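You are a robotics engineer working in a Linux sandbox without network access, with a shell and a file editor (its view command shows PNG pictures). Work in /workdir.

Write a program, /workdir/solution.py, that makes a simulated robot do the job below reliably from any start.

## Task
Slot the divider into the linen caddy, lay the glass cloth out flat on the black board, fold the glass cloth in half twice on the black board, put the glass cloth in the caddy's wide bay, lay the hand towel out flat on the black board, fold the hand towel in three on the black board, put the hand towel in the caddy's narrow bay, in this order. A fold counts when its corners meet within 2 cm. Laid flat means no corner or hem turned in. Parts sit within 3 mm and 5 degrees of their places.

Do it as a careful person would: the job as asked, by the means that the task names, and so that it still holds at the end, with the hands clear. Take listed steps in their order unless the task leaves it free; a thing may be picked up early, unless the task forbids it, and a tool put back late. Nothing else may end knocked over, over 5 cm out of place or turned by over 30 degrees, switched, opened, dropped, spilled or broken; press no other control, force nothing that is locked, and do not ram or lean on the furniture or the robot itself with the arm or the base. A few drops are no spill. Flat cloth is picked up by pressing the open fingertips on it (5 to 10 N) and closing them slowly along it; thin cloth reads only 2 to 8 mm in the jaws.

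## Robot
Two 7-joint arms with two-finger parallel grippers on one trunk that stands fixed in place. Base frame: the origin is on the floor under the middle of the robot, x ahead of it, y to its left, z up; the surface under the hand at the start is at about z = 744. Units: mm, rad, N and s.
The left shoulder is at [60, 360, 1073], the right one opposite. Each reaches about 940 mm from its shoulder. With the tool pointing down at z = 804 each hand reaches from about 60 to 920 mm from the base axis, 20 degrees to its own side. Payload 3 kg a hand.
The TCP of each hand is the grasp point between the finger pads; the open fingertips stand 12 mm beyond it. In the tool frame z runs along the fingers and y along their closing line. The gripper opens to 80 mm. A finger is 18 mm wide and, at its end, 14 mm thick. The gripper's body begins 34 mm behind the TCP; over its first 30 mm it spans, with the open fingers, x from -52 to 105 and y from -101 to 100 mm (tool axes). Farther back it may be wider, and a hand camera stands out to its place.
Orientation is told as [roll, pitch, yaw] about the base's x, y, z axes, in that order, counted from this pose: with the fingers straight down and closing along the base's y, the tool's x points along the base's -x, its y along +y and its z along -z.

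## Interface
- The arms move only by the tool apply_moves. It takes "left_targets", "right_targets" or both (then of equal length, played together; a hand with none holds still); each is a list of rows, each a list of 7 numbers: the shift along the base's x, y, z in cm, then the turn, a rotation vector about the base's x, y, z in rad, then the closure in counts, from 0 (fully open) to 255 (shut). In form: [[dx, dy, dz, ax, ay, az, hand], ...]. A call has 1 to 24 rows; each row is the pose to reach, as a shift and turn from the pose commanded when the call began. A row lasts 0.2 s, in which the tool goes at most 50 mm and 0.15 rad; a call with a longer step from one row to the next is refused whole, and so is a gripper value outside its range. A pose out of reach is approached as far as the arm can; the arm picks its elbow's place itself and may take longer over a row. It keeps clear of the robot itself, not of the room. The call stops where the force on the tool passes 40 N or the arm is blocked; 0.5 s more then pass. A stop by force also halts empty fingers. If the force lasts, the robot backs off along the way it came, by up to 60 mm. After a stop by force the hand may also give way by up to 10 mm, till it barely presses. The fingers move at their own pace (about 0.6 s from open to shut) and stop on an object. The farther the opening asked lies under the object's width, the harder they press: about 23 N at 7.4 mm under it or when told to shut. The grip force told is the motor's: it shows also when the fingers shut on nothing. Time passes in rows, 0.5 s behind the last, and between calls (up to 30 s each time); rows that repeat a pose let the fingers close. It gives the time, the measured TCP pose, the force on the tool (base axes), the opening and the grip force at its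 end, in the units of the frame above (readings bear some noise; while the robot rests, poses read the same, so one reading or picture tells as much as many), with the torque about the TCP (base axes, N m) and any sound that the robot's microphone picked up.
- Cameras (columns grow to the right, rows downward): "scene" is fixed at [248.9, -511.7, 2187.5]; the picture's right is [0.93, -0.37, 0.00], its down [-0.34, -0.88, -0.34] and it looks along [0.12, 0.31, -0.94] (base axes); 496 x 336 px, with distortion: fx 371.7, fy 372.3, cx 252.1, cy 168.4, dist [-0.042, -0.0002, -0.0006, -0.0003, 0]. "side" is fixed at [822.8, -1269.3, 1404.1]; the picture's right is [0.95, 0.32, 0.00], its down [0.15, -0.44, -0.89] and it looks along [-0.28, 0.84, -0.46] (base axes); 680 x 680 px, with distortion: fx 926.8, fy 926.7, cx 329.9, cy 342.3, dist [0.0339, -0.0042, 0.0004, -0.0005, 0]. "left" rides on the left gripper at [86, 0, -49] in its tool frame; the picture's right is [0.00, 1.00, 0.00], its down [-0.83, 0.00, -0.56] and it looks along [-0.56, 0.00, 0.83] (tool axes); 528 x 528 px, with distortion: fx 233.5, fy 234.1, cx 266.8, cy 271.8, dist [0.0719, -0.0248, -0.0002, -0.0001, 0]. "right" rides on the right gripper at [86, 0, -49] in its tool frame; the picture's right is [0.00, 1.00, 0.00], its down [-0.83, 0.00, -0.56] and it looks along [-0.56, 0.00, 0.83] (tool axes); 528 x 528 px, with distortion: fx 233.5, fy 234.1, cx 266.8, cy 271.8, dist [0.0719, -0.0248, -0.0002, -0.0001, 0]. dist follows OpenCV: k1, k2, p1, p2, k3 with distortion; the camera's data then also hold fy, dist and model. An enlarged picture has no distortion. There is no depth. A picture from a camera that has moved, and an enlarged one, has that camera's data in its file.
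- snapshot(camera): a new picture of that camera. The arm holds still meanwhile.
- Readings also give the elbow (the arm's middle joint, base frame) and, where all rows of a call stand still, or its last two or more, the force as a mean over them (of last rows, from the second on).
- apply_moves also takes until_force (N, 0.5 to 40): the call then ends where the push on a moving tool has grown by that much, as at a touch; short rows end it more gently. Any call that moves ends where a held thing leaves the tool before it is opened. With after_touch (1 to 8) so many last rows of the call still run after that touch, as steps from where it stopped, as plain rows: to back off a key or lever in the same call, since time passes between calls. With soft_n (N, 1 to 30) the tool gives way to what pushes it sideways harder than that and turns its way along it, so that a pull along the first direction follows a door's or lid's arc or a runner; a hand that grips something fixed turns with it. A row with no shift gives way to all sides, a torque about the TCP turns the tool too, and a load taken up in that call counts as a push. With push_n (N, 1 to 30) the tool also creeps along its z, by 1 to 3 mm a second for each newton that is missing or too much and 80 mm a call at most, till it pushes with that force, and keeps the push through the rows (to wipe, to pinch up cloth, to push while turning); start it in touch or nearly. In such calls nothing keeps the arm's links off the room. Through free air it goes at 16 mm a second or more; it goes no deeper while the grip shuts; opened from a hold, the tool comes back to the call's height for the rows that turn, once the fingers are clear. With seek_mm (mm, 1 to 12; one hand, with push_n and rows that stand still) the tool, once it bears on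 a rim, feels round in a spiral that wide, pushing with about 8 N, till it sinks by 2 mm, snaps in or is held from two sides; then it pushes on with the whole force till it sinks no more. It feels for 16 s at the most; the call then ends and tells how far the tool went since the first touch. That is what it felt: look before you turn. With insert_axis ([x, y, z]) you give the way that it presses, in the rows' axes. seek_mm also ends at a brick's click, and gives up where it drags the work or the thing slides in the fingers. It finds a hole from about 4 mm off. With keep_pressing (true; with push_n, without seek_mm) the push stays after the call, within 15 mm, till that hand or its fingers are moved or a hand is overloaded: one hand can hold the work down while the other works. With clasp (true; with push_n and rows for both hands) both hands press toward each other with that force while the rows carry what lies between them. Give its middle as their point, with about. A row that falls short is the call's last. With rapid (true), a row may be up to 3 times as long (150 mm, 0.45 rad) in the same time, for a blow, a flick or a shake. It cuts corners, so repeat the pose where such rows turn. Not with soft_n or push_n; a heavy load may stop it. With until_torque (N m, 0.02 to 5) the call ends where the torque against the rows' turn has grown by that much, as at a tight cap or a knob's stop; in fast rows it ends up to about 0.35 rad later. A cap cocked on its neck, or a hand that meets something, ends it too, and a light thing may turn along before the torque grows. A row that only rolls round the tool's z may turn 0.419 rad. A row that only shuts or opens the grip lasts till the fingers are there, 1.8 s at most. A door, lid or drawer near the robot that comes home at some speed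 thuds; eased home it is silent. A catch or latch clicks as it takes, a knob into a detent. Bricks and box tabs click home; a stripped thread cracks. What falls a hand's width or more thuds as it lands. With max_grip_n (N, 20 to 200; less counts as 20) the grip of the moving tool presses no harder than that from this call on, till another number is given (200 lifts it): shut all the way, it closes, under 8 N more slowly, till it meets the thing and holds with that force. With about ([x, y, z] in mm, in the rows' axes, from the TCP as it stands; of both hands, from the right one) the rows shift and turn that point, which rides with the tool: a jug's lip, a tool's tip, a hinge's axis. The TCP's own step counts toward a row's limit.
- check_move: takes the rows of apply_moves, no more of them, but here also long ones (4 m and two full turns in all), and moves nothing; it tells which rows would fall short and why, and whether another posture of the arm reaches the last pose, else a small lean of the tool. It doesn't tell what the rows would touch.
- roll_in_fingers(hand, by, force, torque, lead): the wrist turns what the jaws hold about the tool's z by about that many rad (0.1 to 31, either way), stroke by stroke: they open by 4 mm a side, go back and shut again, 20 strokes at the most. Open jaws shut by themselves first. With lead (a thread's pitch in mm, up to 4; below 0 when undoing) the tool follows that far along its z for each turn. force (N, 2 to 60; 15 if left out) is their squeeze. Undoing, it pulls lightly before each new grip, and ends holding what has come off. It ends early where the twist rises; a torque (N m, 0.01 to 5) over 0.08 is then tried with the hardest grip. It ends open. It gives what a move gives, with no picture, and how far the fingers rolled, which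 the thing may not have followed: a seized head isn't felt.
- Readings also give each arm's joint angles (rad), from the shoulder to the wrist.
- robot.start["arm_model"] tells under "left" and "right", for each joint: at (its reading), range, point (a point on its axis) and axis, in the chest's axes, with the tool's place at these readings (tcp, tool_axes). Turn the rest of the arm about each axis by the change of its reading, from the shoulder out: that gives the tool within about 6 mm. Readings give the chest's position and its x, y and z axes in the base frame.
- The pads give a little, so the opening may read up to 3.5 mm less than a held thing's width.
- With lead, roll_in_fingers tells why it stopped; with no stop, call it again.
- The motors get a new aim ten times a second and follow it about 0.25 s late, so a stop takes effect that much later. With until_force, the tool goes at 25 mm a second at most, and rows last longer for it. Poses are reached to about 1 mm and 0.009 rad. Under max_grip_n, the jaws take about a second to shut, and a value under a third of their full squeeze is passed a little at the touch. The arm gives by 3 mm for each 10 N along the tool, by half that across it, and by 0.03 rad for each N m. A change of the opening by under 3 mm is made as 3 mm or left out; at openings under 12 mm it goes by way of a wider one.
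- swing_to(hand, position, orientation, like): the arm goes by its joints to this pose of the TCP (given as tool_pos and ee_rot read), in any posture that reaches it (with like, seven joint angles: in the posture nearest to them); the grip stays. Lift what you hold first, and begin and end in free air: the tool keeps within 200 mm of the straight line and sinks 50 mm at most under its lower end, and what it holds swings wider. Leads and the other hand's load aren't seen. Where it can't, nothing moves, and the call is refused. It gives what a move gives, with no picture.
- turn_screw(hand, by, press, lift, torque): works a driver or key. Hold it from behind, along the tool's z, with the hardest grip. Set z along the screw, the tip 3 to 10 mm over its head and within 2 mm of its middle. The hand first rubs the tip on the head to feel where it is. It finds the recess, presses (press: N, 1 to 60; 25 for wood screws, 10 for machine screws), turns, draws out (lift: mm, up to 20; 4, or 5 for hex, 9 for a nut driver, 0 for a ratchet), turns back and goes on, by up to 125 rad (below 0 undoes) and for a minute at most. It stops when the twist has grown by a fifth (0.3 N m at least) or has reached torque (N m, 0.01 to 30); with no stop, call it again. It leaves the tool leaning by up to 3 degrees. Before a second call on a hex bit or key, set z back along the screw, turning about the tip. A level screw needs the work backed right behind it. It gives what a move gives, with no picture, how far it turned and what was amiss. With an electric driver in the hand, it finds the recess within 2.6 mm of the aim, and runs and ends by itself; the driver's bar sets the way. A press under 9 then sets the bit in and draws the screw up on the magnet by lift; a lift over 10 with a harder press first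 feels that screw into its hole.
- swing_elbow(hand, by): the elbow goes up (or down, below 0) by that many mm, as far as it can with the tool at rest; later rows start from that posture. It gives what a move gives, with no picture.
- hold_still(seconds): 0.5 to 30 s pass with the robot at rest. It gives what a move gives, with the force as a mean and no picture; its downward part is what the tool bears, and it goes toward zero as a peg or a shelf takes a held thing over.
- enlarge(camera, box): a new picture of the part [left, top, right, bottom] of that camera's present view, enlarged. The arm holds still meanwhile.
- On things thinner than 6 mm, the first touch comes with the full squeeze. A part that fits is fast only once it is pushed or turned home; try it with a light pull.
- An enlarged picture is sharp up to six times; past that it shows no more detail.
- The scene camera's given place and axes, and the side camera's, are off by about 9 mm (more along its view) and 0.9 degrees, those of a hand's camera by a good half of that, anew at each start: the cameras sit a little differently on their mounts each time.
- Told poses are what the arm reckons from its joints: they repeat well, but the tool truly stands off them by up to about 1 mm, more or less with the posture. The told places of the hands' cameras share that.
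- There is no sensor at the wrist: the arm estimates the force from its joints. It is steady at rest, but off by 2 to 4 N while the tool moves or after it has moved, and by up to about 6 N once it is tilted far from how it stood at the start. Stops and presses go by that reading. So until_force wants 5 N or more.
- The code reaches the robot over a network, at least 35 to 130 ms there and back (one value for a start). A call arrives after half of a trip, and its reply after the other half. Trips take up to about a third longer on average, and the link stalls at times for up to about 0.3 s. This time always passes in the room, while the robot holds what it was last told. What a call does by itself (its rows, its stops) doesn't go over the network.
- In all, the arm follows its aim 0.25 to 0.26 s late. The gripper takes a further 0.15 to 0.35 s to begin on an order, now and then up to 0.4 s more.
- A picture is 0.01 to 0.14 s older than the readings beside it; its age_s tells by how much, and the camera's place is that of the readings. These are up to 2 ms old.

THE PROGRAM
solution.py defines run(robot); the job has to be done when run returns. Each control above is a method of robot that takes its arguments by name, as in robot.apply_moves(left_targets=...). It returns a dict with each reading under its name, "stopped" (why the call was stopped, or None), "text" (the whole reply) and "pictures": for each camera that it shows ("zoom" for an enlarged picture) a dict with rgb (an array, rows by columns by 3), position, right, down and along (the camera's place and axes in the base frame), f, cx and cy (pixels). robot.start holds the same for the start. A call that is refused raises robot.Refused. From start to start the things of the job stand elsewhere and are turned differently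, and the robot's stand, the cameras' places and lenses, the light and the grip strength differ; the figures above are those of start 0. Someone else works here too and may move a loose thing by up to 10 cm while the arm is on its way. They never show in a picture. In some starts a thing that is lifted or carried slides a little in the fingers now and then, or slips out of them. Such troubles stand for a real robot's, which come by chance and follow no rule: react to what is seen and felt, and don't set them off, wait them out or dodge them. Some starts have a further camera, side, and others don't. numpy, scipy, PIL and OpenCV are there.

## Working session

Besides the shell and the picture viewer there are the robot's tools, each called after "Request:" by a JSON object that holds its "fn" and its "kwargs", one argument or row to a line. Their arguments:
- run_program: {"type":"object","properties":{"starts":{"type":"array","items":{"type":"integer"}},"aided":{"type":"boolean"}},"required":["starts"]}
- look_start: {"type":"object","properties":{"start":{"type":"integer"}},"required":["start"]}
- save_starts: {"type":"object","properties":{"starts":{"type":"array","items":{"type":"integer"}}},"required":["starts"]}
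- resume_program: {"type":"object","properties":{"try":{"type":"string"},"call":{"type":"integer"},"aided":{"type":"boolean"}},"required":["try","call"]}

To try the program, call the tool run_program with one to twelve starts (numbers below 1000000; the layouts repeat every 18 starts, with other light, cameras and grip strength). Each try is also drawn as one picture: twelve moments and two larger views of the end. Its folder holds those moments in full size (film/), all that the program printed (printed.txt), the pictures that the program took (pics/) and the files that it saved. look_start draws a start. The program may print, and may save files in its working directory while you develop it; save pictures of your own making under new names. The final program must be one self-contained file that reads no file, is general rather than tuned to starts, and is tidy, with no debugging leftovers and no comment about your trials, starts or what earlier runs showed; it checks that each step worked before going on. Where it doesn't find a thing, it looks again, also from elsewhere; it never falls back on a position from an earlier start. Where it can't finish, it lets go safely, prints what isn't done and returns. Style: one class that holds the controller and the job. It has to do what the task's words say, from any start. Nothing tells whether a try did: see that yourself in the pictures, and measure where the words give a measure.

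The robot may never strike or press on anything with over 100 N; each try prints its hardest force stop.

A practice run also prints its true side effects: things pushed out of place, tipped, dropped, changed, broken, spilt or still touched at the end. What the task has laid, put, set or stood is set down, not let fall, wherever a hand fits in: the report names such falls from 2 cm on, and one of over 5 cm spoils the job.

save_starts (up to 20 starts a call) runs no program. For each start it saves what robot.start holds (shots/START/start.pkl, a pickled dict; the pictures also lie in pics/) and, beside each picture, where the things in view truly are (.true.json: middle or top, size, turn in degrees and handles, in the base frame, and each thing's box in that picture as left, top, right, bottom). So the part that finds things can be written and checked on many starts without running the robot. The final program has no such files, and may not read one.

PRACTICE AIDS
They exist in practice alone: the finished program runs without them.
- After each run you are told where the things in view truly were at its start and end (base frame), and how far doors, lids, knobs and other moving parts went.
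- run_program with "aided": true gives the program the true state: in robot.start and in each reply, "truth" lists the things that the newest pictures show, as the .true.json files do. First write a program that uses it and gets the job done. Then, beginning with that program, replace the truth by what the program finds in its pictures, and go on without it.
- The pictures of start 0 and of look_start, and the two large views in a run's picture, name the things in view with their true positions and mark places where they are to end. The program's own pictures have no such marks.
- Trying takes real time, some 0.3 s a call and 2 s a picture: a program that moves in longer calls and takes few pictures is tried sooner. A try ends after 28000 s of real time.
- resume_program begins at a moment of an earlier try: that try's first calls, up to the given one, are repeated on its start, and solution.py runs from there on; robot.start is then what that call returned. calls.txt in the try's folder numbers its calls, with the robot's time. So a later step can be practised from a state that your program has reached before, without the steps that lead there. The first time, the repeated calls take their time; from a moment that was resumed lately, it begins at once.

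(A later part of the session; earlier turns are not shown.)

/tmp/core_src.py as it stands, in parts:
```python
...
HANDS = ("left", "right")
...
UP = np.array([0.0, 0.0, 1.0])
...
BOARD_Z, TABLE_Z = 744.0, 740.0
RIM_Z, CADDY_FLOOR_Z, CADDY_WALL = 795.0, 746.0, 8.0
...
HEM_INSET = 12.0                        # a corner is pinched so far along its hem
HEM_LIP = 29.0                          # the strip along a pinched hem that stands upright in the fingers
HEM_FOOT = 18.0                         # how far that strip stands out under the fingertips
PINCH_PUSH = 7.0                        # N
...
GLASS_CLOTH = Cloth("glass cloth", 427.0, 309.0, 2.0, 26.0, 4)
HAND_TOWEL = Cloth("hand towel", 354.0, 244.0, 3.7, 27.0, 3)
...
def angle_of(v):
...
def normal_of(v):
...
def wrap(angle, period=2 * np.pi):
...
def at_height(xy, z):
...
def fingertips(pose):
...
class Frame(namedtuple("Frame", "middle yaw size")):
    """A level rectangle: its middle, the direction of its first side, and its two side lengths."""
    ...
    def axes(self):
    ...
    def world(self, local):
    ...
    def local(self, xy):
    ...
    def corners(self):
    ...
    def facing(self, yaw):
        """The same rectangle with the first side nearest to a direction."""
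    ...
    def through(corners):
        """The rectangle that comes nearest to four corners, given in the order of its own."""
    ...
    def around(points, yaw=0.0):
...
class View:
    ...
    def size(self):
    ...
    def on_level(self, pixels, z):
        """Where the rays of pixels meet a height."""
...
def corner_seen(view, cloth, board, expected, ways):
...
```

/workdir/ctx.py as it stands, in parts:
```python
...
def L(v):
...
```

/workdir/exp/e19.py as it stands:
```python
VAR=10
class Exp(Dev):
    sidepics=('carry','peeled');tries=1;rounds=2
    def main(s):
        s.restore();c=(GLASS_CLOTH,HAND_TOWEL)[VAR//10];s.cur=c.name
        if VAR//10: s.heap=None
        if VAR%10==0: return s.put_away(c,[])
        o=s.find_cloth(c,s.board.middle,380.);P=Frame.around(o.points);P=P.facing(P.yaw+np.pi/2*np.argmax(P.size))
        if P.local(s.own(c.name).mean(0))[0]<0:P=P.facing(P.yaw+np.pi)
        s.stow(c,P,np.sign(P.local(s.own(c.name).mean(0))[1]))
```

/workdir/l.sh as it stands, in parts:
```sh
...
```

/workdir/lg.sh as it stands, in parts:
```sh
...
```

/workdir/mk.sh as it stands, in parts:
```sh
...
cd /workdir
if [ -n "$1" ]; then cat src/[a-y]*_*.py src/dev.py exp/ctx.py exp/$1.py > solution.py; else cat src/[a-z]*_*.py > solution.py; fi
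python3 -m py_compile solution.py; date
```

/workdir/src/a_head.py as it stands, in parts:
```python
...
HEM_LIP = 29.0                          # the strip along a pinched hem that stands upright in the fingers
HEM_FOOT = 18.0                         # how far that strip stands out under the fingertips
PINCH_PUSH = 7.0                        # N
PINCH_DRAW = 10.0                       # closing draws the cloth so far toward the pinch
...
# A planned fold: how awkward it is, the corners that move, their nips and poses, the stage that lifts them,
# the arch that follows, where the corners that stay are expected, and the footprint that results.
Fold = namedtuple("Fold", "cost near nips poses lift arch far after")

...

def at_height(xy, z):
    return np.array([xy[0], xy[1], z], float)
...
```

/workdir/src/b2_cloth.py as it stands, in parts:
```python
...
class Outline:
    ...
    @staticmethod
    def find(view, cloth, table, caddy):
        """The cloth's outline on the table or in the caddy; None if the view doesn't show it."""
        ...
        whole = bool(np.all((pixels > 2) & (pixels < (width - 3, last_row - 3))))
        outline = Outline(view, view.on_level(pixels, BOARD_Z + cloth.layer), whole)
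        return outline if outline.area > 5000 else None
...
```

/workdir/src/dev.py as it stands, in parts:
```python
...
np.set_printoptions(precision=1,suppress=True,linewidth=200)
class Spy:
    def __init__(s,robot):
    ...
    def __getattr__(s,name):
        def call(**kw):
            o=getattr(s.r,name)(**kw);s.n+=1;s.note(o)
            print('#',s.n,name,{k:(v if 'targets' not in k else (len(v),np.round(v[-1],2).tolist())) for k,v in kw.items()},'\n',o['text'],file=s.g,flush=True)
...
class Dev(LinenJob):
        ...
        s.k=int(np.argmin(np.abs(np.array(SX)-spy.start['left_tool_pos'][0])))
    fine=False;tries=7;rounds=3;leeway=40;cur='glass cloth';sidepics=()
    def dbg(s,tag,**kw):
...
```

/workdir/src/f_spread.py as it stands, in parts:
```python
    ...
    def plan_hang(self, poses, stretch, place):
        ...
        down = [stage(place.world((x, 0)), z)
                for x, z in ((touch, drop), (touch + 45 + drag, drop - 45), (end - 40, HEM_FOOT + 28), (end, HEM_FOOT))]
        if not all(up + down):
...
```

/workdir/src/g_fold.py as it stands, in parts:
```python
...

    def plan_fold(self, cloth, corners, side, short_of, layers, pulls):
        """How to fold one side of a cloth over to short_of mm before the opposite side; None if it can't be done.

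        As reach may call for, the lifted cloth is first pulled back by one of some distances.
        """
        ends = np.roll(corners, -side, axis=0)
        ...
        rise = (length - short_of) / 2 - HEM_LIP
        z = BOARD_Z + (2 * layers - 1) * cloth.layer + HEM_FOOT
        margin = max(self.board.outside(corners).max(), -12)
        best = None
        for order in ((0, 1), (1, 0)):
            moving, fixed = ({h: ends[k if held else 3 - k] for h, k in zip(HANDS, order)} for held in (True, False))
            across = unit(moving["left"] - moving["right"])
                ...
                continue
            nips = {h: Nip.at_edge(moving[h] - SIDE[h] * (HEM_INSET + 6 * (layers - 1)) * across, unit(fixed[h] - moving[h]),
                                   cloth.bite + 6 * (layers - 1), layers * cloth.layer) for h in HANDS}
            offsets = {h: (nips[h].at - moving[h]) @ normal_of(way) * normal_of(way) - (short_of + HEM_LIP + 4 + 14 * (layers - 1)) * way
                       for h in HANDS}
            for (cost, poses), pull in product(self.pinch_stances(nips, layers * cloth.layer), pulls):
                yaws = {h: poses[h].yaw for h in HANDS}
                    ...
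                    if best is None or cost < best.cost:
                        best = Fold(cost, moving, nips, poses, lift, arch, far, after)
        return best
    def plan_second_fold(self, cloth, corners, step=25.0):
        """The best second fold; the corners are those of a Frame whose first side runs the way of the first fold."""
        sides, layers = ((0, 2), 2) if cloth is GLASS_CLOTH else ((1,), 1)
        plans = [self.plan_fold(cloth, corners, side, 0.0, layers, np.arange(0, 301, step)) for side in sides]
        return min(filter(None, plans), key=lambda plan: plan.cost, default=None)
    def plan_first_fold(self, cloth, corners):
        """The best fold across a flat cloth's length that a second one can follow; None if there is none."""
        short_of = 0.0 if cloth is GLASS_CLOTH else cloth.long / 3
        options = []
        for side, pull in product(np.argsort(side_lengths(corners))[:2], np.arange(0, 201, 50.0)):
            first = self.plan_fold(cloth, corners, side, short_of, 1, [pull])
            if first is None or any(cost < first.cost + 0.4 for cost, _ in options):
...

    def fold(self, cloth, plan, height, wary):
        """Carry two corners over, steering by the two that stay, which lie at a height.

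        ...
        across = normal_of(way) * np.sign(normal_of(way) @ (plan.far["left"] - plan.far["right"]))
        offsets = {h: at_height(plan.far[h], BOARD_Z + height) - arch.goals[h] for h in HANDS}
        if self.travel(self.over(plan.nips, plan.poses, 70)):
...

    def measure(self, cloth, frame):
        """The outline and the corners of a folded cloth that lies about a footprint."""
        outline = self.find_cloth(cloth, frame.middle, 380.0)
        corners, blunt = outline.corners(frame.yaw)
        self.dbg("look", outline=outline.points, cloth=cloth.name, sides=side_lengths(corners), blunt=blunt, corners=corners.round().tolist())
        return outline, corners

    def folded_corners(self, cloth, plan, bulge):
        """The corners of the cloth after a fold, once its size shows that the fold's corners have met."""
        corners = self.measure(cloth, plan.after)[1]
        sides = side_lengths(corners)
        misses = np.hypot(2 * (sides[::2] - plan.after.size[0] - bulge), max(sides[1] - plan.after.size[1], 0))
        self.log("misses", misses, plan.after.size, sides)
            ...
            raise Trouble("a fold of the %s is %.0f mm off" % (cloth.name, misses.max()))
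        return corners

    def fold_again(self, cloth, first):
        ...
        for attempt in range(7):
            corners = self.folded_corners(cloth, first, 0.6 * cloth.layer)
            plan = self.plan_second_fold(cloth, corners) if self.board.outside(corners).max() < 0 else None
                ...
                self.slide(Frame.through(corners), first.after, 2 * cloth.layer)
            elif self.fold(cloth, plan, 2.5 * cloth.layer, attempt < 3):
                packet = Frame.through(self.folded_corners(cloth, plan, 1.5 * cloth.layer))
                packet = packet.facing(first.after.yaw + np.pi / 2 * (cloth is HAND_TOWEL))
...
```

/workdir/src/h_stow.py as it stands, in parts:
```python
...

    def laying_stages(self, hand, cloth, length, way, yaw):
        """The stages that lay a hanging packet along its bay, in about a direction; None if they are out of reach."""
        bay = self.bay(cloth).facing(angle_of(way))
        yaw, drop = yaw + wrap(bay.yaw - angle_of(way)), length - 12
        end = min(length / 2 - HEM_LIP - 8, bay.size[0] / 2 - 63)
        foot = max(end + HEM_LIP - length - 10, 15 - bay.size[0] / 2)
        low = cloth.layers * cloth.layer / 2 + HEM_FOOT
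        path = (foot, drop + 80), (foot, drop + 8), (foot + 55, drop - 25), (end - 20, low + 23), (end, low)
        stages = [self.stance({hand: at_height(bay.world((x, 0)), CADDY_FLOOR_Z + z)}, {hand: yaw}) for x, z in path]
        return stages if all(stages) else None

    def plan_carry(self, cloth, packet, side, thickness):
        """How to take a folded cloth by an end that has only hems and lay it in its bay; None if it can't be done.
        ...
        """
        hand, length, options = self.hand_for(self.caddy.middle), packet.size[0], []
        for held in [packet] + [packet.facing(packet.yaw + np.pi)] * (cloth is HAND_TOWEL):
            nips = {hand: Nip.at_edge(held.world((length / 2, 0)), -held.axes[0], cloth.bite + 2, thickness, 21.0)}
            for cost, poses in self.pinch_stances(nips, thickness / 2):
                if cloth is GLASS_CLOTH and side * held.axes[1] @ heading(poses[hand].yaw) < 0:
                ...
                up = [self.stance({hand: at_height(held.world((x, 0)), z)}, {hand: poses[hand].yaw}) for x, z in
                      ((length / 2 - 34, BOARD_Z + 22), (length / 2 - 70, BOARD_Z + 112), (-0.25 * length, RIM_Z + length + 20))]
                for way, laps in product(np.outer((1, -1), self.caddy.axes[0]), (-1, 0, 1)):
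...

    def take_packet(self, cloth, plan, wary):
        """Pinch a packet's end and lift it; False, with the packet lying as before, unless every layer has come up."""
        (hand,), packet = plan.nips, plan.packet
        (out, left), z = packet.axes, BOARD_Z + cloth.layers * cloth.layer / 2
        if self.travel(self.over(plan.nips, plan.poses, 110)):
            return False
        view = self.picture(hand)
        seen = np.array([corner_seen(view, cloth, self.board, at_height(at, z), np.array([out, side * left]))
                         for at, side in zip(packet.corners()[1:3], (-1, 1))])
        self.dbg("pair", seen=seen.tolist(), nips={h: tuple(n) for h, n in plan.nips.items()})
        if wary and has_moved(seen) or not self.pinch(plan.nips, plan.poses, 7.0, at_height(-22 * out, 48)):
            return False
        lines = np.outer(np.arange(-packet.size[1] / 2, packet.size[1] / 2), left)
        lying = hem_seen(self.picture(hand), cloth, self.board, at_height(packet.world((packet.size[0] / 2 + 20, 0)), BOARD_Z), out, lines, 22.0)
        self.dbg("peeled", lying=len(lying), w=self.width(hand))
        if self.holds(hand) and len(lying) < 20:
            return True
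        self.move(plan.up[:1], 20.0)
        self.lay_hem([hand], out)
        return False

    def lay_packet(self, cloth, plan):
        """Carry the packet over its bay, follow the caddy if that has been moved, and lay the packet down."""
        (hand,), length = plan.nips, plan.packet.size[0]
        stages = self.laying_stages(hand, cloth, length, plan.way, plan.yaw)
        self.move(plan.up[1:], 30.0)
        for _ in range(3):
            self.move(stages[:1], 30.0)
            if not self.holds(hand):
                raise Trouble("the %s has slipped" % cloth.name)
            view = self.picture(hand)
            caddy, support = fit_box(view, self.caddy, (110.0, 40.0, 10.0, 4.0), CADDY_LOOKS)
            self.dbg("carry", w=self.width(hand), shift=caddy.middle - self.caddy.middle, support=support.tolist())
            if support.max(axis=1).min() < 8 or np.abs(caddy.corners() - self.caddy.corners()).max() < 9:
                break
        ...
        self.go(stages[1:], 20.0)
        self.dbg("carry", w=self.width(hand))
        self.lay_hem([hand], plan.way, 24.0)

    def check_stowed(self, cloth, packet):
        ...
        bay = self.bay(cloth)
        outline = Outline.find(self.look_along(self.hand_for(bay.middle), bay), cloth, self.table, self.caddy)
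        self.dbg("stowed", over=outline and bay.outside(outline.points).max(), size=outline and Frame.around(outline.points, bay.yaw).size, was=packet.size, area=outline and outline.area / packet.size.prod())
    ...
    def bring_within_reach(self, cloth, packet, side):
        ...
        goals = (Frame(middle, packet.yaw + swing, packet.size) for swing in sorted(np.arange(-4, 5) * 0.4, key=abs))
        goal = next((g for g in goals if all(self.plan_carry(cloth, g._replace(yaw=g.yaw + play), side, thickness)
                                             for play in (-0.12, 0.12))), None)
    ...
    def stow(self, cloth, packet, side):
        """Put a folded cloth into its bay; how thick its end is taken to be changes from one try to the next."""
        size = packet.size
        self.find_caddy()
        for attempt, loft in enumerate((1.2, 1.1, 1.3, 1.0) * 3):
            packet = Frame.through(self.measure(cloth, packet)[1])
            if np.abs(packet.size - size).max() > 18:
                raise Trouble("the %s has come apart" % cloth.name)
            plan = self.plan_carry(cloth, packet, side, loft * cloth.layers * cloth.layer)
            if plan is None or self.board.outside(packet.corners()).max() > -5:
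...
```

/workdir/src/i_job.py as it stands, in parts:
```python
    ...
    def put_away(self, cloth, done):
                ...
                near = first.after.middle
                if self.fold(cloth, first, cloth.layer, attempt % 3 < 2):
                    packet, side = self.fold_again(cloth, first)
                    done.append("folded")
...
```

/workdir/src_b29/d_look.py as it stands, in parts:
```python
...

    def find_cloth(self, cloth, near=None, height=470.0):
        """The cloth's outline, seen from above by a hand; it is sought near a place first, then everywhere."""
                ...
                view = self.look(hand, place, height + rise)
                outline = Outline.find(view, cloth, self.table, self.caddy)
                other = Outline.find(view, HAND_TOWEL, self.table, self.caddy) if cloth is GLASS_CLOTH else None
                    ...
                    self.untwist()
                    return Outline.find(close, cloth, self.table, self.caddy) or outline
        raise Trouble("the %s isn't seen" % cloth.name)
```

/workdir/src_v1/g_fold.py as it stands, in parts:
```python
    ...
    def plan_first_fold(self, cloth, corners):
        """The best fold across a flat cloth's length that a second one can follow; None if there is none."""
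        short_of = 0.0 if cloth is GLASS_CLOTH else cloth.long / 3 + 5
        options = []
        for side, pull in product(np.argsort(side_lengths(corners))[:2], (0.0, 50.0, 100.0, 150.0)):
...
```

```bash
cd /workdir && for r in 030 031 032 033 034 035 036 037 038 039 040; do echo "== $r"; ./l.sh "$r*" 'zzz' 400 | grep -E "TRIAL|pinched|see|peeled" | sed -E 's/^\[[0-9| ]*\] //; s/DBG see//; s/\[[-0-9]+,[-0-9]+,([0-9]+)\]/\1/g; s/pinched .right,True,//' | tr '\n' ' ' | sed 's/TRIAL/\n/g' | cut -c1-170; echo; done; head -3 runs/043_start19/calls.txt; tail -2 runs/043_start19/calls.txt
```

```text
== 030
4.11,3.1,42.0,6.3]  {what: pinched,w: 3.1,at: [ 583.4,-249.3,777.6]} [745,783,789,788] 0.26  {what: up,w: 3.1,at: [ 422.1,-276.4,1035.1]} [885,1031,1034,1040] 0.11  {what

== 031
3.40,4.9,8.1,5.5]  {what: pinched,w: 4.2,at: [ 396.7,-279.8,776.7]} [745,759,753,746] 0.25  {what: up,w: 4.2,at: [ 553.5,-255.4,1029.4]} [760,861,840,749] 0.11  {what: ov

== 032
pinched [right,False,3.40,10.5,42.1,7.5]  {what: pinched,w: 5.9,at: [ 435.5,-275.3,776.7]} [745,759,752,746] 0.2  {what: up,w: 5.9,at: [ 540.8,-257.7,961.1]} [774,843,807

== 033
pinched [right,False,4.10,6.3,11.0,6.9]  {what: pinched,w: 5.9,at: [ 488.7,-266.9,776. ]} [745,758,752,747] 0.18  {what: up,w: 5.9,at: [ 489.7,-266.6,895. ]} [777,843,810

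== 034
3.10,9.1,42.0,7.1]  {what: pinched,w: 3.1,at: [ 479.6,-203.9,775.7]} [745,759,753,746] 0.23  {what: up,w: 3.1,at: [ 496.6,-312.6,967.7]} [800,839,795,801] 0.09  {what: ov

== 035

 32 14 0.07 7 3.92,3.5,42.4,7.2]  {w: 3.1} [745,805,812,811] 0.25 
 32 6 0.1 10 3.05,3.8,42.1,9.3]  {w: 3.8} [745,809,814,802] 0.24 
 32 6 0.07 15 3.51,3.8,42.3,14.7]  {w: 3.5} [746,811,805,799] 0.25 
 45 6 0.06 10 2.92,3.8,41.5,9.8]  {w: 3.5} [746,807,810,779] 0.24 
 60 6 0.04 9 2.71,6.6,6.9,10.2]  {w: 4.5} [787,827,832,817] 0.21 

== 036

 60 6 0.04 9 3.10,7.7,37.7,7.9]  {w: 7.3} [772,831,823,812] 0.21  {w: 7.3} [833,889,885,873] 0.15 
 72 6 0.03 9 3.40,7.3,38.8,10.1]  {w: 7.0} [785,837,829,823] 0.18  {w: 7.0} [847,899,890,885] 0.12 
 72 6 0.02 9 3.60,5.9,42.1,10.1]  {w: 5.9} [797,816,797,785] 0.17  {w: 5.9} [856,876,858,845] 0.12 
 60 6 0.03 14 3.40,3.8,12.4,14.7]  {w: 2.8} [748,819,748,745] 0.21  {w: 2.8} [749,882,745,745] 0.19 
 50 6 0.04 14 3.20,2.8,42.4,14.7]  {w: 2.4} [748,802,745,745] 0.21  {w: 2.4} [752,865,772,745] 0.16 
 72 6 0.05 7 6.21,9.1,38.0,8.0]  {w: 8.4} [791,812,805,795] 0.16  {w: 8.4} [848,871,863,847] 0.1 

== 037

 30 6 0.08 9 3.44,2.1,42.4,3.2]  {w: 2.1} [745,759,753,746] 0.25  {w: 2.1} [745,759,753,746] 0.22 
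 26 6 0.1 9 3.16,2.4,42.0,9.6]  {w: 2.4} [745,759,755,747] 0.25  {w: 2.4} [745,759,754,747] 0.22 
 34 6 0.07 12 4.03,2.4,42.3,5.1]  {w: 2.4} [745,759,755,747] 0.25  {w: 2.4} [745,759,755,747] 0.22 
 30 6 0.12 9 3.77,2.4,42.1,7.4]  {w: 2.4} [745,759,754,747] 0.25  {w: 2.4} [745,759,753,747] 0.23 

== 038

 60 6 0.04 9 3.00,8.8,41.8,10.1]  {w: 7.3} [780,825,816,807] 0.21  {w: 7.3} [841,884,874,865] 0.16 
 60 6 0.04 9 2.90,6.3,30.9,10.5]  {w: 5.9} [798,829,824,814] 0.2  {w: 5.9} [858,888,883,873] 0.15 
 60 6 0.04 9 2.91,6.6,25.2,9.7]  {w: 6.3} [789,818,829,812] 0.21  {w: 5.9} [851,874,890,872] 0.15 
 60 6 0.04 9 3.00,5.9,30.4,9.3]  {w: 5.9} [795,816,834,799] 0.21  {w: 5.9} [856,874,893,860] 0.15 

== 039

 30 22 0.09 7 4.64,3.1,42.1,6.9]  {w: 3.1} [745,804,810,809] 0.25  {w: 3.1} [745,857,862,866] 0.23 
 30 22 0.11 7 6.76,3.8,41.7,8.9]  {w: 3.8} [803,808,817,812] 0.24  {w: 3.8} [860,858,867,870] 0.19 
 26 18 0.12 7 3.88,4.2,41.7,7.9]  {w: 4.2} [802,803,806,801] 0.23  {w: 4.2} [861,855,860,861] 0.18 

== 040
 {} [745,759,752,746] 0.26 DBG pair {seen: [[-6.0,3.5],[-11.0,-2.0]]} [745,759,753,746] 0.26 5.27,3.1,42.2,7.1] DBG peeled {lying: 97,w: 3.1} [745,855,864,867] 0.22 DBG p

1 2.0 s apply_moves
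2 2.1 s snapshot
3 4.5 s apply_moves
227 315.3 s apply_moves
228 315.4 s snapshot
```

```bash
cd /workdir && rm -rf src_b43 && cp -r src src_b43 && cat > /tmp/p.py <<'EOF'
from sub import *
A,B,C,D,E,F,G,H,I=['src/'+n+'.py' for n in 'a_head b2_cloth c_motion d_look e_pinch f_spread g_fold h_stow i_job'.split()]
sub(A,"PINCH_PUSH = 7.0 ","RIDGE = 60.0                            # so much of a folded cloth's end is pinched up to carry it\nPINCH_PUSH = 7.0 ")
sub(B,"def find(view, cloth, table, caddy):","def find(view, cloth, table, caddy, layers=1):")
sub(B,"view.on_level(pixels, BOARD_Z + cloth.layer), whole)","view.on_level(pixels, BOARD_Z + (1.6 * layers - 0.6) * cloth.layer), whole)")
sub(D,"def find_cloth(self, cloth, near=None, height=470.0):","def find_cloth(self, cloth, near=None, height=470.0, layers=1):")
sub(D,"outline = Outline.find(view, cloth, self.table, self.caddy)","outline = Outline.find(view, cloth, self.table, self.caddy, layers)")
sub(D,"Outline.find(close, cloth, self.table, self.caddy)","Outline.find(close, cloth, self.table, self.caddy, layers)")
sub(G,'''            offsets = {h: (nips[h].at - moving[h]) @ normal_of(way) * normal_of(way) - (short_of + HEM_LIP + 4 + 14 * (layers - 1)) * way
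                       for h in HANDS}
''','''            offsets = {h: (nips[h].at - moving[h]) @ normal_of(way) * normal_of(way) - (short_of + throw) * way for h in HANDS}
''')
sub(G,"        margin = max(self.board","        throw = HEM_LIP - 10 + 7 * layers * cloth.layer\n        margin = max(self.board")
sub(G,"else cloth.long / 3\n","else cloth.long / 3 + 5\n")
sub(G,'''    def measure(self, cloth, frame):
        """The outline and the corners of a folded cloth that lies about a footprint."""
        outline = self.find_cloth(cloth, frame.middle, 380.0)''','''    def measure(self, cloth, frame, layers):
        """The corners of a folded cloth that lies about a footprint."""
        outline = self.find_cloth(cloth, frame.middle, 380.0, layers)''')
sub(G,"        return outline, corners\n","        return corners\n")
sub(G,"def folded_corners(self, cloth, plan, bulge):","def folded_corners(self, cloth, plan, layers):")
sub(G,"self.measure(cloth, plan.after)[1]","self.measure(cloth, plan.after, layers)")
sub(G," - plan.after.size[0] - bulge)"," - plan.after.size[0])")
sub(G,"first, 0.6 * cloth.layer)","first, 2)")
sub(G,"plan, 1.5 * cloth.layer))","plan, cloth.layers))")
rep(H,'laying_stages','''
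    def laying_stages(self, hand, cloth, length, way, yaw):
        """The stages that lay a hanging packet along its bay, in about a direction; None if they are out of reach."""
        bay = self.bay(cloth).facing(angle_of(way))
        yaw, drop = yaw + wrap(bay.yaw - angle_of(way)), length - RIDGE + 10
        end = min(length / 2, bay.size[0] / 2 - 39)
        foot, low = end - drop - 10, cloth.layers * cloth.layer
        path = (foot, drop + 90), (foot, drop + 8), (foot + 55, drop - 25), (end - 20, low + 28), (end, low)
        stages = [self.stance({hand: at_height(bay.world((x, 0)), CADDY_FLOOR_Z + z)}, {hand: yaw}) for x, z in path]
        return stages if all(stages) else None
''')
sub(H,"def plan_carry(self, cloth, packet, side, thickness):","def plan_carry(self, cloth, packet, side, bite=RIDGE):")
sub(H,"-held.axes[0], cloth.bite + 2, thickness, 21.0)}\n            for cost, poses in self.pinch_stances(nips, thickness / 2):","-held.axes[0], bite, thickness, 8.0)}\n            for cost, poses in self.pinch_stances(nips, thickness):")
sub(H,"packet.size[0], []\n","packet.size[0], []\n        thickness = self.loft * cloth.layers * cloth.layer\n")
sub(H,"((length / 2 - 34, BOARD_Z + 22), (length / 2 - 70, BOARD_Z + 112), (-0.25 * length, RIM_Z + length + 20))]","((length / 2 - 17, BOARD_Z + 10), (length / 2 - 87, BOARD_Z + 110), (-0.25 * length, RIM_Z + length - 20))]")
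rep(H,'take_packet','''
    def take_packet(self, cloth, plan, wary):
        """Pinch a packet's end and lift it; False, with the packet lying as before, unless every layer has come up."""
        (hand,), packet = plan.nips, plan.packet
        (out, left), z = packet.axes, BOARD_Z + cloth.layers * cloth.layer
        if self.travel(self.over(plan.nips, plan.poses, 110)):
            return False
        view = self.picture(hand)
        seen = np.array([corner_seen(view, cloth, self.board, at_height(at, z), np.array([out, side * left]))
                         for at, side in zip(packet.corners()[1:3], (-1, 1))])
        self.dbg("pair", seen=seen.tolist(), nips={h: tuple(n) for h, n in plan.nips.items()})
        if wary and has_moved(seen) or not self.pinch(plan.nips, plan.poses, 7.0, at_height(-16 * out, 50)):
            return False
        lines = np.outer(np.arange(-packet.size[1] / 2, packet.size[1] / 2), left)
        lying = hem_seen(self.picture(hand), cloth, self.board, at_height(packet.world((packet.size[0] / 2 + 20, 0)), BOARD_Z), out, lines, 22.0)
        self.dbg("peeled", lying=len(lying), w=self.width(hand))
        if self.width(hand) > 0.5 * cloth.layers * cloth.layer and not self.trial:
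            return True
        self.move(plan.up[:1], 20.0)
        self.open_ridge(hand, out)
        return False

    def open_ridge(self, hand, way):
        """Let go of a ridge at a packet's end: the finger at the hems stays, and the other draws the cloth back flat."""
        self.grip([hand], [0.0] * 3, push_n=3.0)
        pose, width = self.pose(hand), self.width(hand)
        self.dbg("carry", z=fingertips(pose)[2], f=self.force(hand))
        stages = [{hand: pose._replace(at=pose.at - at_height(gap / 2 * way, 0.5), opening=min(width + gap, 80.0))}
                  for gap in np.linspace(10, RIDGE, 7)]
        self.move(stages[:1] * 2)
        self.move(stages[1:])
        self.dbg("carry", z=fingertips(pose)[2], f=self.force(hand))
        self.move([self.shifted([hand], 100 * UP)])
''')
sub(H,'''        self.dbg("carry", w=self.width(hand))
        self.lay_hem([hand], plan.way, 24.0)''','''        self.open_ridge(hand, plan.way)''')
sub(H,"g.yaw + play), side, thickness)","g.yaw + play), side)")
sub(H,'''into its bay; how thick its end is taken to be changes from one try to the next."""''','''into its bay; how much of its end is taken changes from one try to the next."""''')
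sub(H,"for attempt, loft in enumerate((1.2, 1.1, 1.3, 1.0) * 3):","for attempt, more in enumerate((2, 10, 6) * 3):")
sub(H,"self.measure(cloth, packet)[1])","self.measure(cloth, packet, cloth.layers))")
sub(H,"side, loft * cloth.layers * cloth.layer)","side, RIDGE + more)")
sub(H,"bay), cloth, self.table, self.caddy)","bay), cloth, self.table, self.caddy, cloth.layers)")
sub('src/dev.py',"fine=False;","fine=False;trial=False;loft=.65;")
open('exp/e20.py','w').write('''VAR=10
class Exp(Dev):
    sidepics=('carry','peeled');tries=1;rounds=1
    def stow(s,c,P,side):
        global PINCH_PUSH
        s.trial=True
        for bite,s.loft,PINCH_PUSH in [(62,.65,7),(62,.65,9),(70,.65,7),(62,1.,7)]:
            P=Frame.through(s.measure(c,P,c.layers));plan=s.plan_carry(c,P,side,bite);s.log('TRIAL',bite,s.loft,PINCH_PUSH)
            if plan: s.take_packet(c,plan,False)
        s.trial=False;s.loft=.65;PINCH_PUSH=7
        super().stow(c,P,side)
    def main(s):
        s.restore();c=(GLASS_CLOTH,HAND_TOWEL)[VAR//10];s.cur=c.name
        if VAR//10: s.heap=None
        if VAR%10==0: return s.put_away(c,[])
        o=s.find_cloth(c,s.board.middle,380.);P=Frame.around(o.points);P=P.facing(P.yaw+np.pi/2*np.argmax(P.size))
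        if P.local(s.own(c.name).mean(0))[0]<0:P=P.facing(P.yaw+np.pi)
        s.stow(c,P,np.sign(P.local(s.own(c.name).mean(0))[1]))
''')
EOF
PYTHONPATH=. python3 /tmp/p.py && echo APPLIED && ./v.sh e20 10
```

```text
APPLIED
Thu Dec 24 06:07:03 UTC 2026
```

Request:
{"fn": "resume_program", "kwargs": {
  "try": "022_start19",
  "call": 96,
  "aided": true
}}

```text
start 19: the program ran to its end; ended at 324 s after 141 calls; force stops 0; side effects: none; picture: runs/044_start19/film.png
truly, at the start (base frame, mm): divider middle [819.0, -449.0, 766.0], turned -4.0 degrees; glass cloth middle [584.0, 359.0, 769.0], its own corners [[599.0, 344.0, 741.0], [591.0, 248.0, 748.0], [627.0, 354.0, 741.0], [517.0, 497.0, 741.0]], 17% lying open; black board top [675.0, -22.0, 744.0], turned -90.0 degrees; caddy's wide bay top [580.0, -536.0, 746.0], turned -90.0 degrees; hand towel middle [802.0, 304.0, 761.0], its own corners [[829.0, 296.0, 743.0], [851.0, 204.0, 771.0], [877.0, 267.0, 758.0], [822.0, 449.0, 749.0]], 32% lying open; caddy's narrow bay top [580.0, -351.0, 746.0], turned -90.0 degrees; linen caddy middle [580.0, -455.0, 767.0], turned -90.0 degrees
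truly, at the end (base frame, mm): divider middle [580.0, -432.0, 772.0], turned -90.0 degrees; glass cloth middle [584.0, 359.0, 769.0], its own corners [[599.0, 344.0, 741.0], [591.0, 248.0, 748.0], [627.0, 354.0, 741.0], [517.0, 497.0, 741.0]], 17% lying open; black board top [675.0, -22.0, 744.0], turned -90.0 degrees; caddy's wide bay top [580.0, -536.0, 746.0], turned -90.0 degrees; hand towel middle [598.0, -352.0, 757.0], its own corners [[716.0, -406.0, 767.0], [481.0, -389.0, 773.0], [483.0, -311.0, 755.0], [716.0, -310.0, 756.0]], 33% lying open; caddy's narrow bay top [579.0, -351.0, 746.0], turned -90.0 degrees; linen caddy middle [579.0, -455.0, 767.0], turned -90.0 degrees
```

```bash
cd /workdir && ./l.sh '044*' 'first fold|hover|fold top|pair|lifted' && python3 pv.py 6 270 side '044*'
```

```text
[5 164|11] flat? [ 6.6 -8.3 5.7 7.5] 0.31 4.89 4.80 1.02 -13.10
[5 164|11] DBG look {} [[435,136,752],[431,-110,747],[784,-108,753],[783,125,747]] 1.0
[10 171|29] pinched [left,True,3.61,2.6,27.9,6.4,right,True,2.41,3.4,27.4,6.8]
[18 178|60] DBG fold down {at: [[615.1,115.7,766.5],[ 612.2,-111.8,766. ]],way: [-1.,0.],w: [2.6,2.9]} [[451,127,753],[455,-118,747],[612,-119,778],[616,127,775]] 0.67
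[25 188|88] DBG look {sides: [227.1,244.9,234.1,252.3],blunt: 3.55} [[445,126,753],[449,-119,747],[566,-120,754],[552,119,758]] 0.67
[25 188|88] misses [28.8 14.8] [241.5 252.1] [227.1 244.9 234.1 252.3]
[30 195|103] pinched [left,True,3.61,3.9,28.0,6.9,right,True,3.11,3.4,28.6,7.6]
[38 201|130] DBG fold down {at: [[619.5,115.8,765.4],[ 618.4,-112.4,766. ]],way: [1.,0.],w: [3.6,3.1]} [[620,125,775],[618,-117,764],[551,-120,753],[566,120,768]] 0.36
[45 210|158] DBG look {sides: [121. ,246.7,115. ,251.9],blunt: 2.77} [[686,120,763],[664,-120,772],[576,-118,753],[589,122,763]] 0.36
[45 210|158] misses [11.4 0.4] [115.3 255.7] [121. 246.7 115. 251.9]
[48 211|162] DBG look {sides: [251.6,121.4,246.2,115.2],blunt: 2.45} [[686,120,763],[664,-120,772],[576,-118,753],[589,122,763]] 0.36
[48 211|162] TRIAL 62 0.65 7
[52 220|181] pinched [right,True,8.13,11.2,27.7,6.8]
[54 221|188] DBG peeled {lying: 5,w: 9.9} [[683,93,828],[664,-90,772],[576,-90,753],[598,111,819]] 0.29
[58 224|207] DBG carry {z: 754.8,f: [-2.1,-1.6,2. ]} [[684,119,786],[661,-79,772],[573,-82,755],[601,136,777]] 0.32
[61 228|224] DBG carry {z: 754.8,f: [-0.7,2.2,2.5]} [[688,86,765],[653,-133,771],[565,-132,754],[593,100,760]] 0.35
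[66 232|239] DBG look {sides: [246.8,122.2,243.3,115.2],blunt: 3.26} [[688,91,764],[654,-133,771],[565,-133,754],[591,103,757]] 0.35
[66 232|239] TRIAL 62 0.65 9
[70 242|272] pinched [right,True,7.53,12.0,27.8,9.2]
[72 244|286] DBG peeled {lying: 3,w: 9.6} [[683,73,828],[657,-108,772],[568,-111,754],[603,91,816]] 0.29
[75 247|307] DBG carry {z: 758.0,f: [ 0.2,-0.3,4. ]} [[685,99,792],[654,-98,772],[566,-98,754],[607,117,779]] 0.32
[78 250|326] DBG carry {z: 758.0,f: [-1.2,1.2,1. ]} [[688,66,764],[645,-151,771],[557,-148,754],[591,87,756]] 0.35
[83 253|338] DBG look {sides: [252.3,122.9,244. ,116.7],blunt: 6.18} [[688,69,763],[645,-151,771],[557,-148,754],[591,88,755]] 0.36
[83 253|338] TRIAL 70 0.65 7
[87 262|371] pinched [right,True,7.82,12.0,27.5,6.6]
[89 263|379] DBG peeled {lying: 10,w: 11.2} [[684,47,763],[638,-139,824],[575,-132,805],[586,63,755]] 0.28
[92 266|398] DBG carry {z: 753.8,f: [-3. ,0.9,4.5]} [[685,36,763],[632,-167,780],[570,-162,759],[587,54,756]] 0.31
[95 269|417] DBG carry {z: 753.8,f: [-1.4,-3. ,3. ]} [[692,90,763],[647,-138,768],[561,-127,754],[595,108,755]] 0.35
[100 271|429] DBG look {sides: [254.4,124.7,245.9,118.5],blunt: 6.74} [[693,90,763],[645,-140,767],[559,-128,754],[595,108,755]] 0.36
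[100 271|429] TRIAL 62 1.0 7
[104 279|454] pinched [right,True,8.58,12.2,26.7,8.3]
[106 280|466] DBG peeled {lying: 2,w: 11.7} [[692,67,763],[638,-124,820],[582,-114,807],[595,88,755]] 0.29
[109 283|488] DBG carry {z: 754.8,f: [-0.6,0.8,2.6]} [[691,54,763],[633,-149,779],[579,-141,763],[594,75,756]] 0.31
[112 286|507] DBG carry {z: 754.8,f: [-2.2,-1.5,1.3]} [[702,106,763],[645,-122,767],[562,-107,753],[605,128,755]] 0.35
[116 290|521] caddy Framemiddle=[ 578.3,-455.6],yaw=0.00,size=[306.,374.] [[25,25],[20,20]]
[119 293|528] DBG look {sides: [254.8,122.9,245.8,118.8],blunt: 6.47} [[702,106,763],[645,-123,767],[561,-107,752],[605,129,755]] 0.35
[123 301|556] pinched [right,True,6.93,11.2,27.9,6.5]
[125 302|564] DBG peeled {lying: 13,w: 10.9} [[698,83,763],[635,-107,817],[574,-91,804],[601,106,756]] 0.29
[129 309|609] DBG carry {w: 10.4,shift: [-1.3,-1.4],support: [[21,2],[0,20]]} [[724,-408,857],[654,-376,1055],[661,-313,1044],[702,-305,848]] 0.09
[132 315|650] DBG carry {z: 757.4,f: [-2.2,-0.1,2.3]} [[662,-404,768],[444,-377,776],[449,-315,765],[661,-309,756]] 0.31
[135 319|669] DBG carry {z: 757.4,f: [-2. ,-0.1,1.6]} [[716,-406,767],[484,-389,775],[484,-312,755],[716,-310,756]] 0.33
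[139 322|681] caddy Framemiddle=[ 578.3,-455.9],yaw=0.00,size=[306.,374.] [[25,25],[20,20]]
[141 324|684] DBG stowed {over: 3.06,size: [249.7,125.4],was: [250.3,120.8],area: 0.95} [[716,-406,767],[481,-389,773],[483,-311,755],[716,-310,756]] 0.33
[141 324|684] END
17
```

View /workdir/view/a.png

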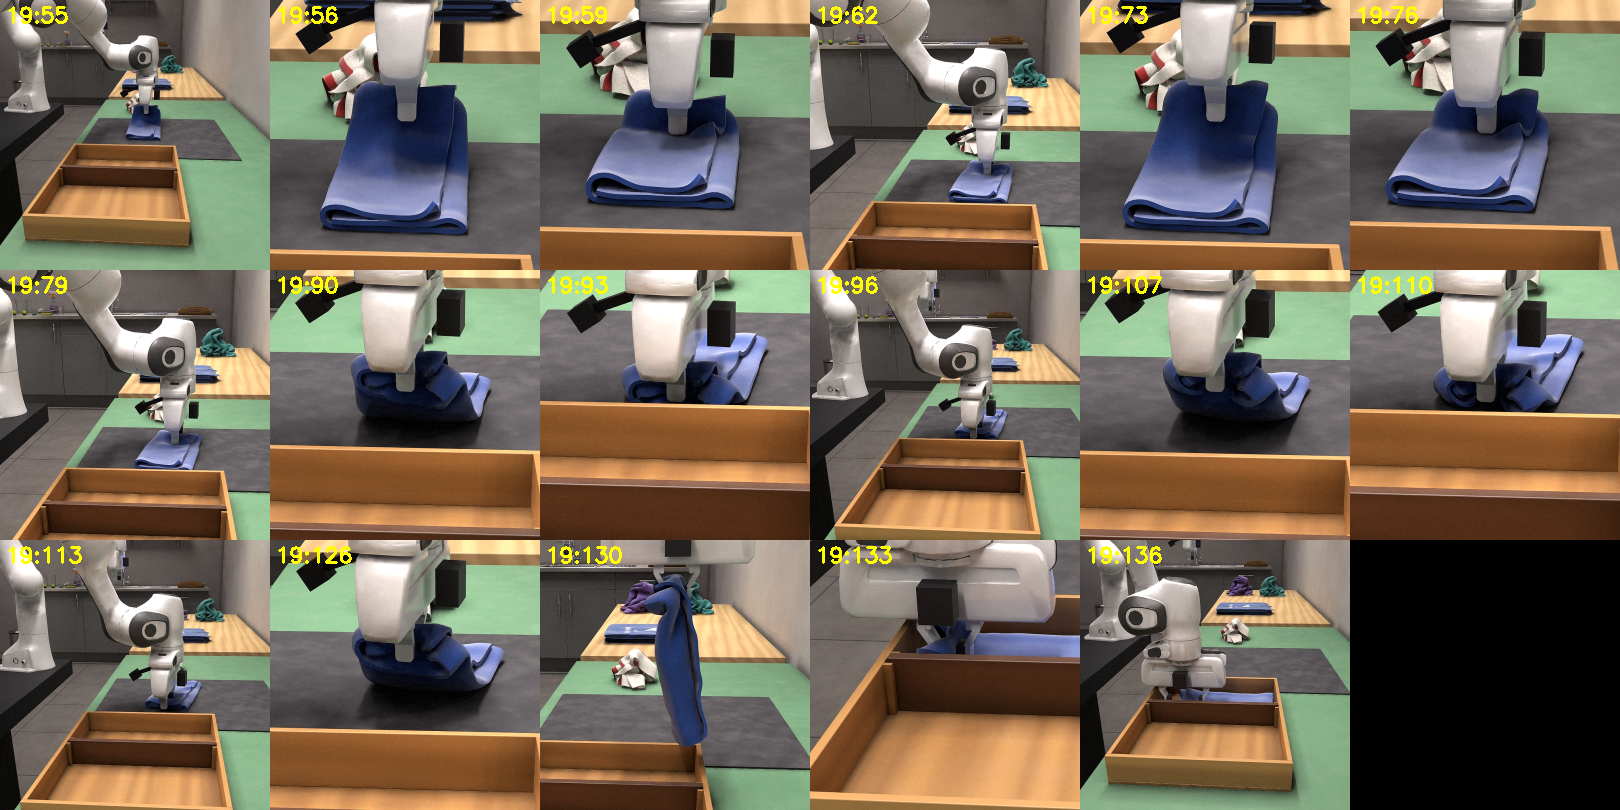

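```bash
cd /workdir && ./lg.sh '02[3-9]*' 'DBG look.*sides' 200; python3 pk.py 3 530 044:25,45,141 029:25,45 026:45
```

```text
== 023_start27
== 024_start27
== 025_start27
[25 273|77] DBG look {'sides': [208. , 307.6, 227.3, 329.4], 'blunt': 3.31} [[400, -525, 765], [363, -229, 765], [318, -238, 746], [422, -533, 747]] 0.48
== 026_start27
[27 278|72] DBG look {'sides': [216.2, 316.8, 217.5, 322.4], 'blunt': 1.97} [[462, -518, 749], [376, -222, 752], [373, -218, 746], [463, -520, 747]] 0.52
[52 310|161] DBG look {'sides': [148.4, 212.1, 126. , 227.9], 'blunt': 2.32} [[390, -296, 748], [352, -222, 784], [345, -196, 761], [391, -298, 746]] 0.23
== 027_start27
[31 287|109] DBG look {'sides': [199.8, 319.1, 202.9, 325.8], 'blunt': 4.8} [[643, -471, 746], [572, -173, 745], [556, -183, 763], [623, -476, 764]] 0.48
[57 327|305] DBG look {'sides': [132.5, 198.8, 153.1, 204.7], 'blunt': 6.0} [[586, -245, 746], [401, -106, 745], [529, -163, 777], [565, -242, 762]] 0.24
== 028_start27
[26 276|104] DBG look {'sides': [214.7, 319.5, 217.1, 322.6], 'blunt': 2.18} [[458, -524, 749], [373, -230, 755], [368, -219, 746], [459, -522, 747]] 0.52
[48 311|182] DBG look {'sides': [172.1, 206.7, 157.8, 227. ], 'blunt': 3.32} [[404, -334, 748], [413, -360, 745], [419, -350, 751], [403, -333, 746]] 0.27
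== 029_start27
[27 280|65] DBG look {'sides': [215.1, 312.8, 220.2, 325.3], 'blunt': 4.68} [[651, -453, 746], [571, -157, 746], [582, -158, 750], [651, -453, 748]] 0.51
[48 303|170] DBG look {'sides': [159.1, 216.2, 162.9, 229.7], 'blunt': 6.27} [[610, -315, 745], [587, -317, 759], [607, -330, 752], [610, -316, 746]] 0.26
```

View /workdir/view/a.png

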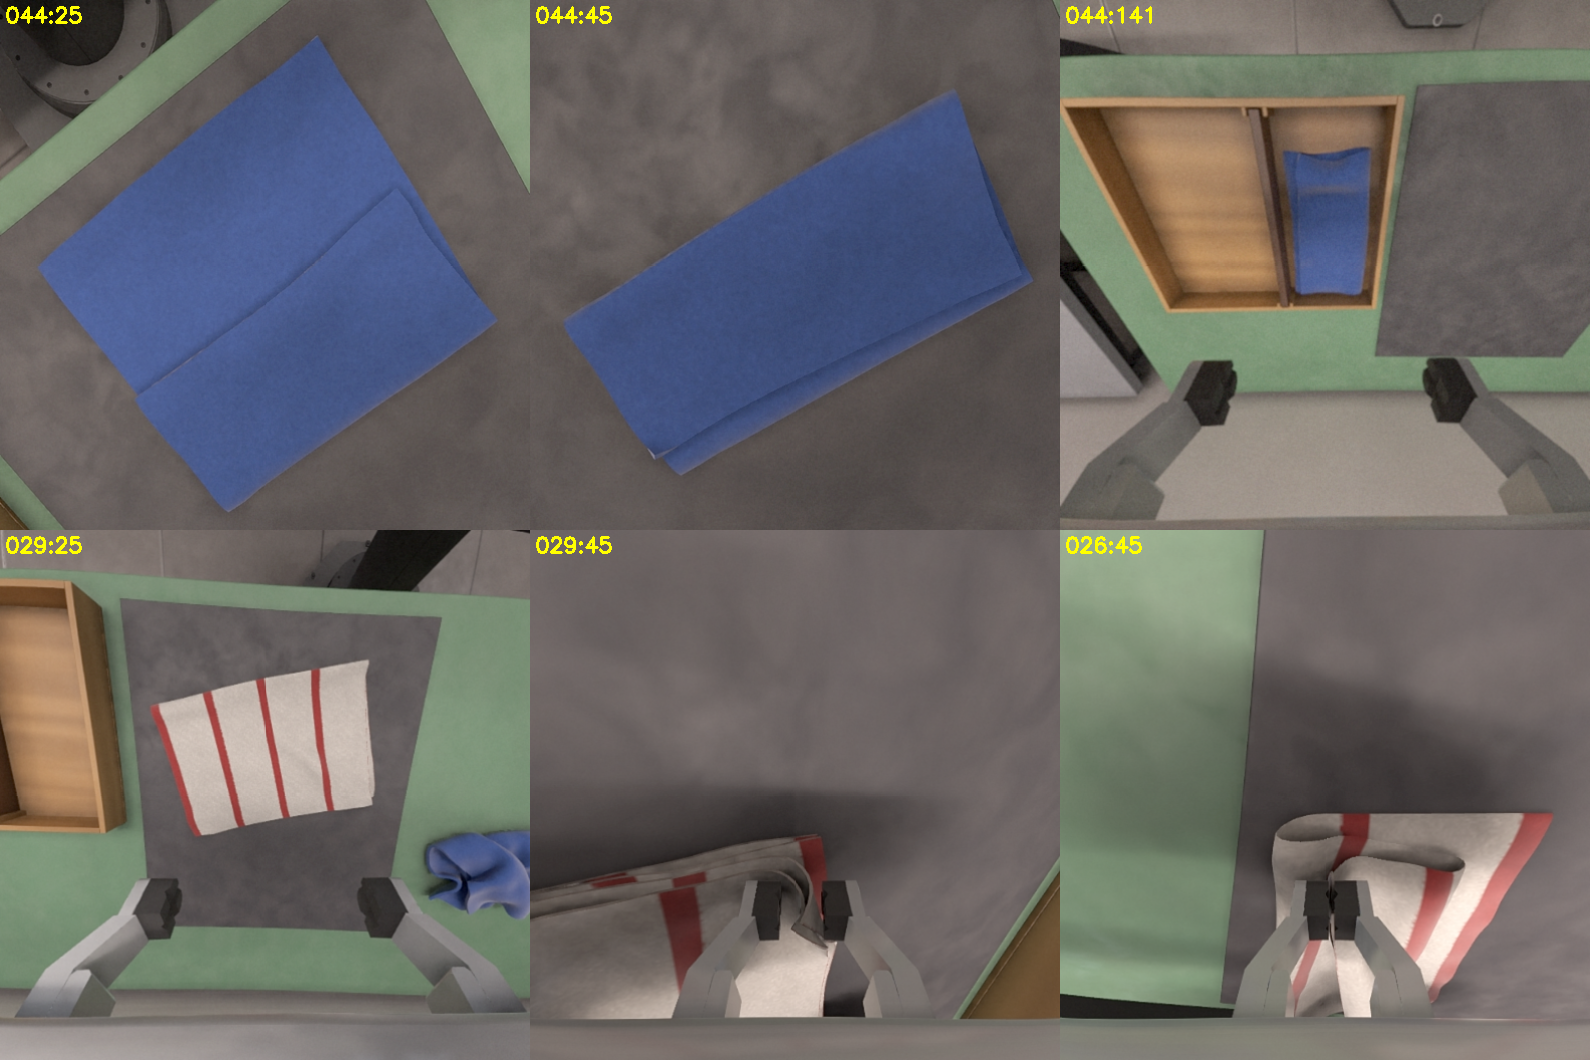

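```bash
cd /workdir && cat > /tmp/p.py <<'EOF'
from sub import *
A,B,C,D,E,F,G,H,I=['src/'+n+'.py' for n in 'a_head b2_cloth c_motion d_look e_pinch f_spread g_fold h_stow i_job'.split()]
sub(A,"HEM_FOOT = 18.0 ","HEM_FOOT = 14.0 ")
sub(F,"HEM_FOOT + 28), (end, HEM_FOOT))","HEM_FOOT + 32), (end, HEM_FOOT + 4))")
sub(A,'''def at_height(''','''def loft(cloth, layers):
    """How high so many layers of a cloth lie when nothing presses them."""
    return (1.8 * layers - 0.6) * cloth.layer


def at_height(''')
sub(A,'"cost near nips poses lift arch far after")','"cost near nips poses lift arch far after layers")')
sub(A,"and the footprint that results.","and the footprint and layers that result.")
sub(B,"BOARD_Z + (1.6 * layers - 0.6) * cloth.layer)","BOARD_Z + 0.85 * loft(cloth, layers))")
sub(G,"short_of, layers, pulls):","short_of, held, layers, pulls):")
sub(G,"        As reach may call for,","        So many layers are held, and so many result. As reach may call for,")
sub(G,"call for, the lifted cloth is first pulled back by one of some distances.","call for, the lifted cloth is first pulled back\n        by one of some distances.")
sub(G,"z = BOARD_Z + (2 * layers - 1) * cloth.layer + HEM_FOOT","z = BOARD_Z + loft(cloth, layers) + HEM_FOOT")
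sub(G,"throw = HEM_LIP - 10 + 7 * layers * cloth.layer","throw = HEM_LIP - 2 + 3 * held * cloth.layer + 6 * (held - 1)")
sub(G,"ends[k if held else 3 - k] for h, k in zip(HANDS, order)} for held in (True, False))","ends[3 - k if stays else k] for h, k in zip(HANDS, order)} for stays in (False, True))")
sub(G,"(HEM_INSET + 6 * (layers - 1))","(HEM_INSET + 6 * (held - 1))")
sub(G,"cloth.bite + 6 * (layers - 1), layers * cloth.layer)","cloth.bite + 6 * (held - 1), held * cloth.layer)")
sub(G,"self.pinch_stances(nips, layers * cloth.layer)","self.pinch_stances(nips, held * cloth.layer)")
sub(G,"arch, far, after)","arch, far, after, layers)")
sub(G,"sides, layers = ((0, 2), 2)","sides, held = ((0, 2), 2)")
sub(G,"side, 0.0, layers, np.arange","side, 0.0, held, cloth.layers, np.arange")
sub(G,"short_of, 1, [pull])","short_of, 1, 2, [pull])")
sub(G,"def fold(self, cloth, plan, height, wary):","def fold(self, cloth, plan, wary):")
sub(G,"the two that stay, which lie at a height.","the two that stay.")
sub(G,"BOARD_Z + height) - arch","BOARD_Z + 0.85 * loft(cloth, (plan.layers + 1) // 2)) - arch")
sub(G,"self.fold(cloth, plan, 2.5 * cloth.layer, attempt < 3)","self.fold(cloth, plan, attempt < 3)")
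sub(I,"self.fold(cloth, first, cloth.layer, attempt","self.fold(cloth, first, attempt")
sub(G,"def folded_corners(self, cloth, plan, layers):","def folded_corners(self, cloth, plan):")
sub(G,"self.measure(cloth, plan.after, layers)","self.measure(cloth, plan.after, plan.layers)")
sub(G,"(cloth, first, 2)","(cloth, first)")
sub(G,"self.folded_corners(cloth, plan, cloth.layers))","self.folded_corners(cloth, plan))")
sub(H,"> 0.5 * cloth.layers * cloth.layer and not self.trial:","> 0.5 * cloth.layers * cloth.layer:")
sub(H,"self.loft * cloth.layers","0.7 * cloth.layers")
sub('src/dev.py',"trial=False;loft=.65;","")
sub('src/dev.py',"            o=getattr(s.r,name)(**kw);","            if time.time()-s.t0>CAP[0]: raise TimeoutError\n            o=getattr(s.r,name)(**kw);")
sub('src/dev.py',"class Spy:","CAP=[1e9]\nclass Spy:")
open('exp/e21.py','w').write('''VAR=0
CAP[0]=4800
class Exp(Dev):
    sidepics=('peeled',);tries=8;rounds=3;leeway=45
    def folded_corners(s,c,plan):
        try: return super().folded_corners(c,plan)
        finally:
            if getattr(s,'was',None) is not plan:
                s.was=plan;P=plan.after;t=P.middle+plan.arch.way*(P.size[0]/2+70);h=min(HANDS,key=lambda h:s.view_pose(h,t,330.)[1])
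                v=s.look(h,t,330.);s.enlarged(h,v,P.corners(),BOARD_Z,45.)
                s.dbg('hemview',way=plan.arch.way,layers=plan.layers,after=tuple(P))
    def main(s):
        s.work()
''')
EOF
PYTHONPATH=. python3 /tmp/p.py && echo APPLIED && sed -i 's/^    def stow(s,c,P,side):/    def stow_(s,c,P,side):/; s/sidepics=(.*);tries/sidepics=("fold down","stroked");fine=True;tries/' exp/e20.py && ./v.sh e20 10
```

```text
APPLIED
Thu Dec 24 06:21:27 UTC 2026
```

```bash
cd /workdir && cp exp/ctx.py exp/ctx19.txt && cp exp/ctx27.txt exp/ctx.py && ./v.sh e20 0
```

```text
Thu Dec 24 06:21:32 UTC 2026
```

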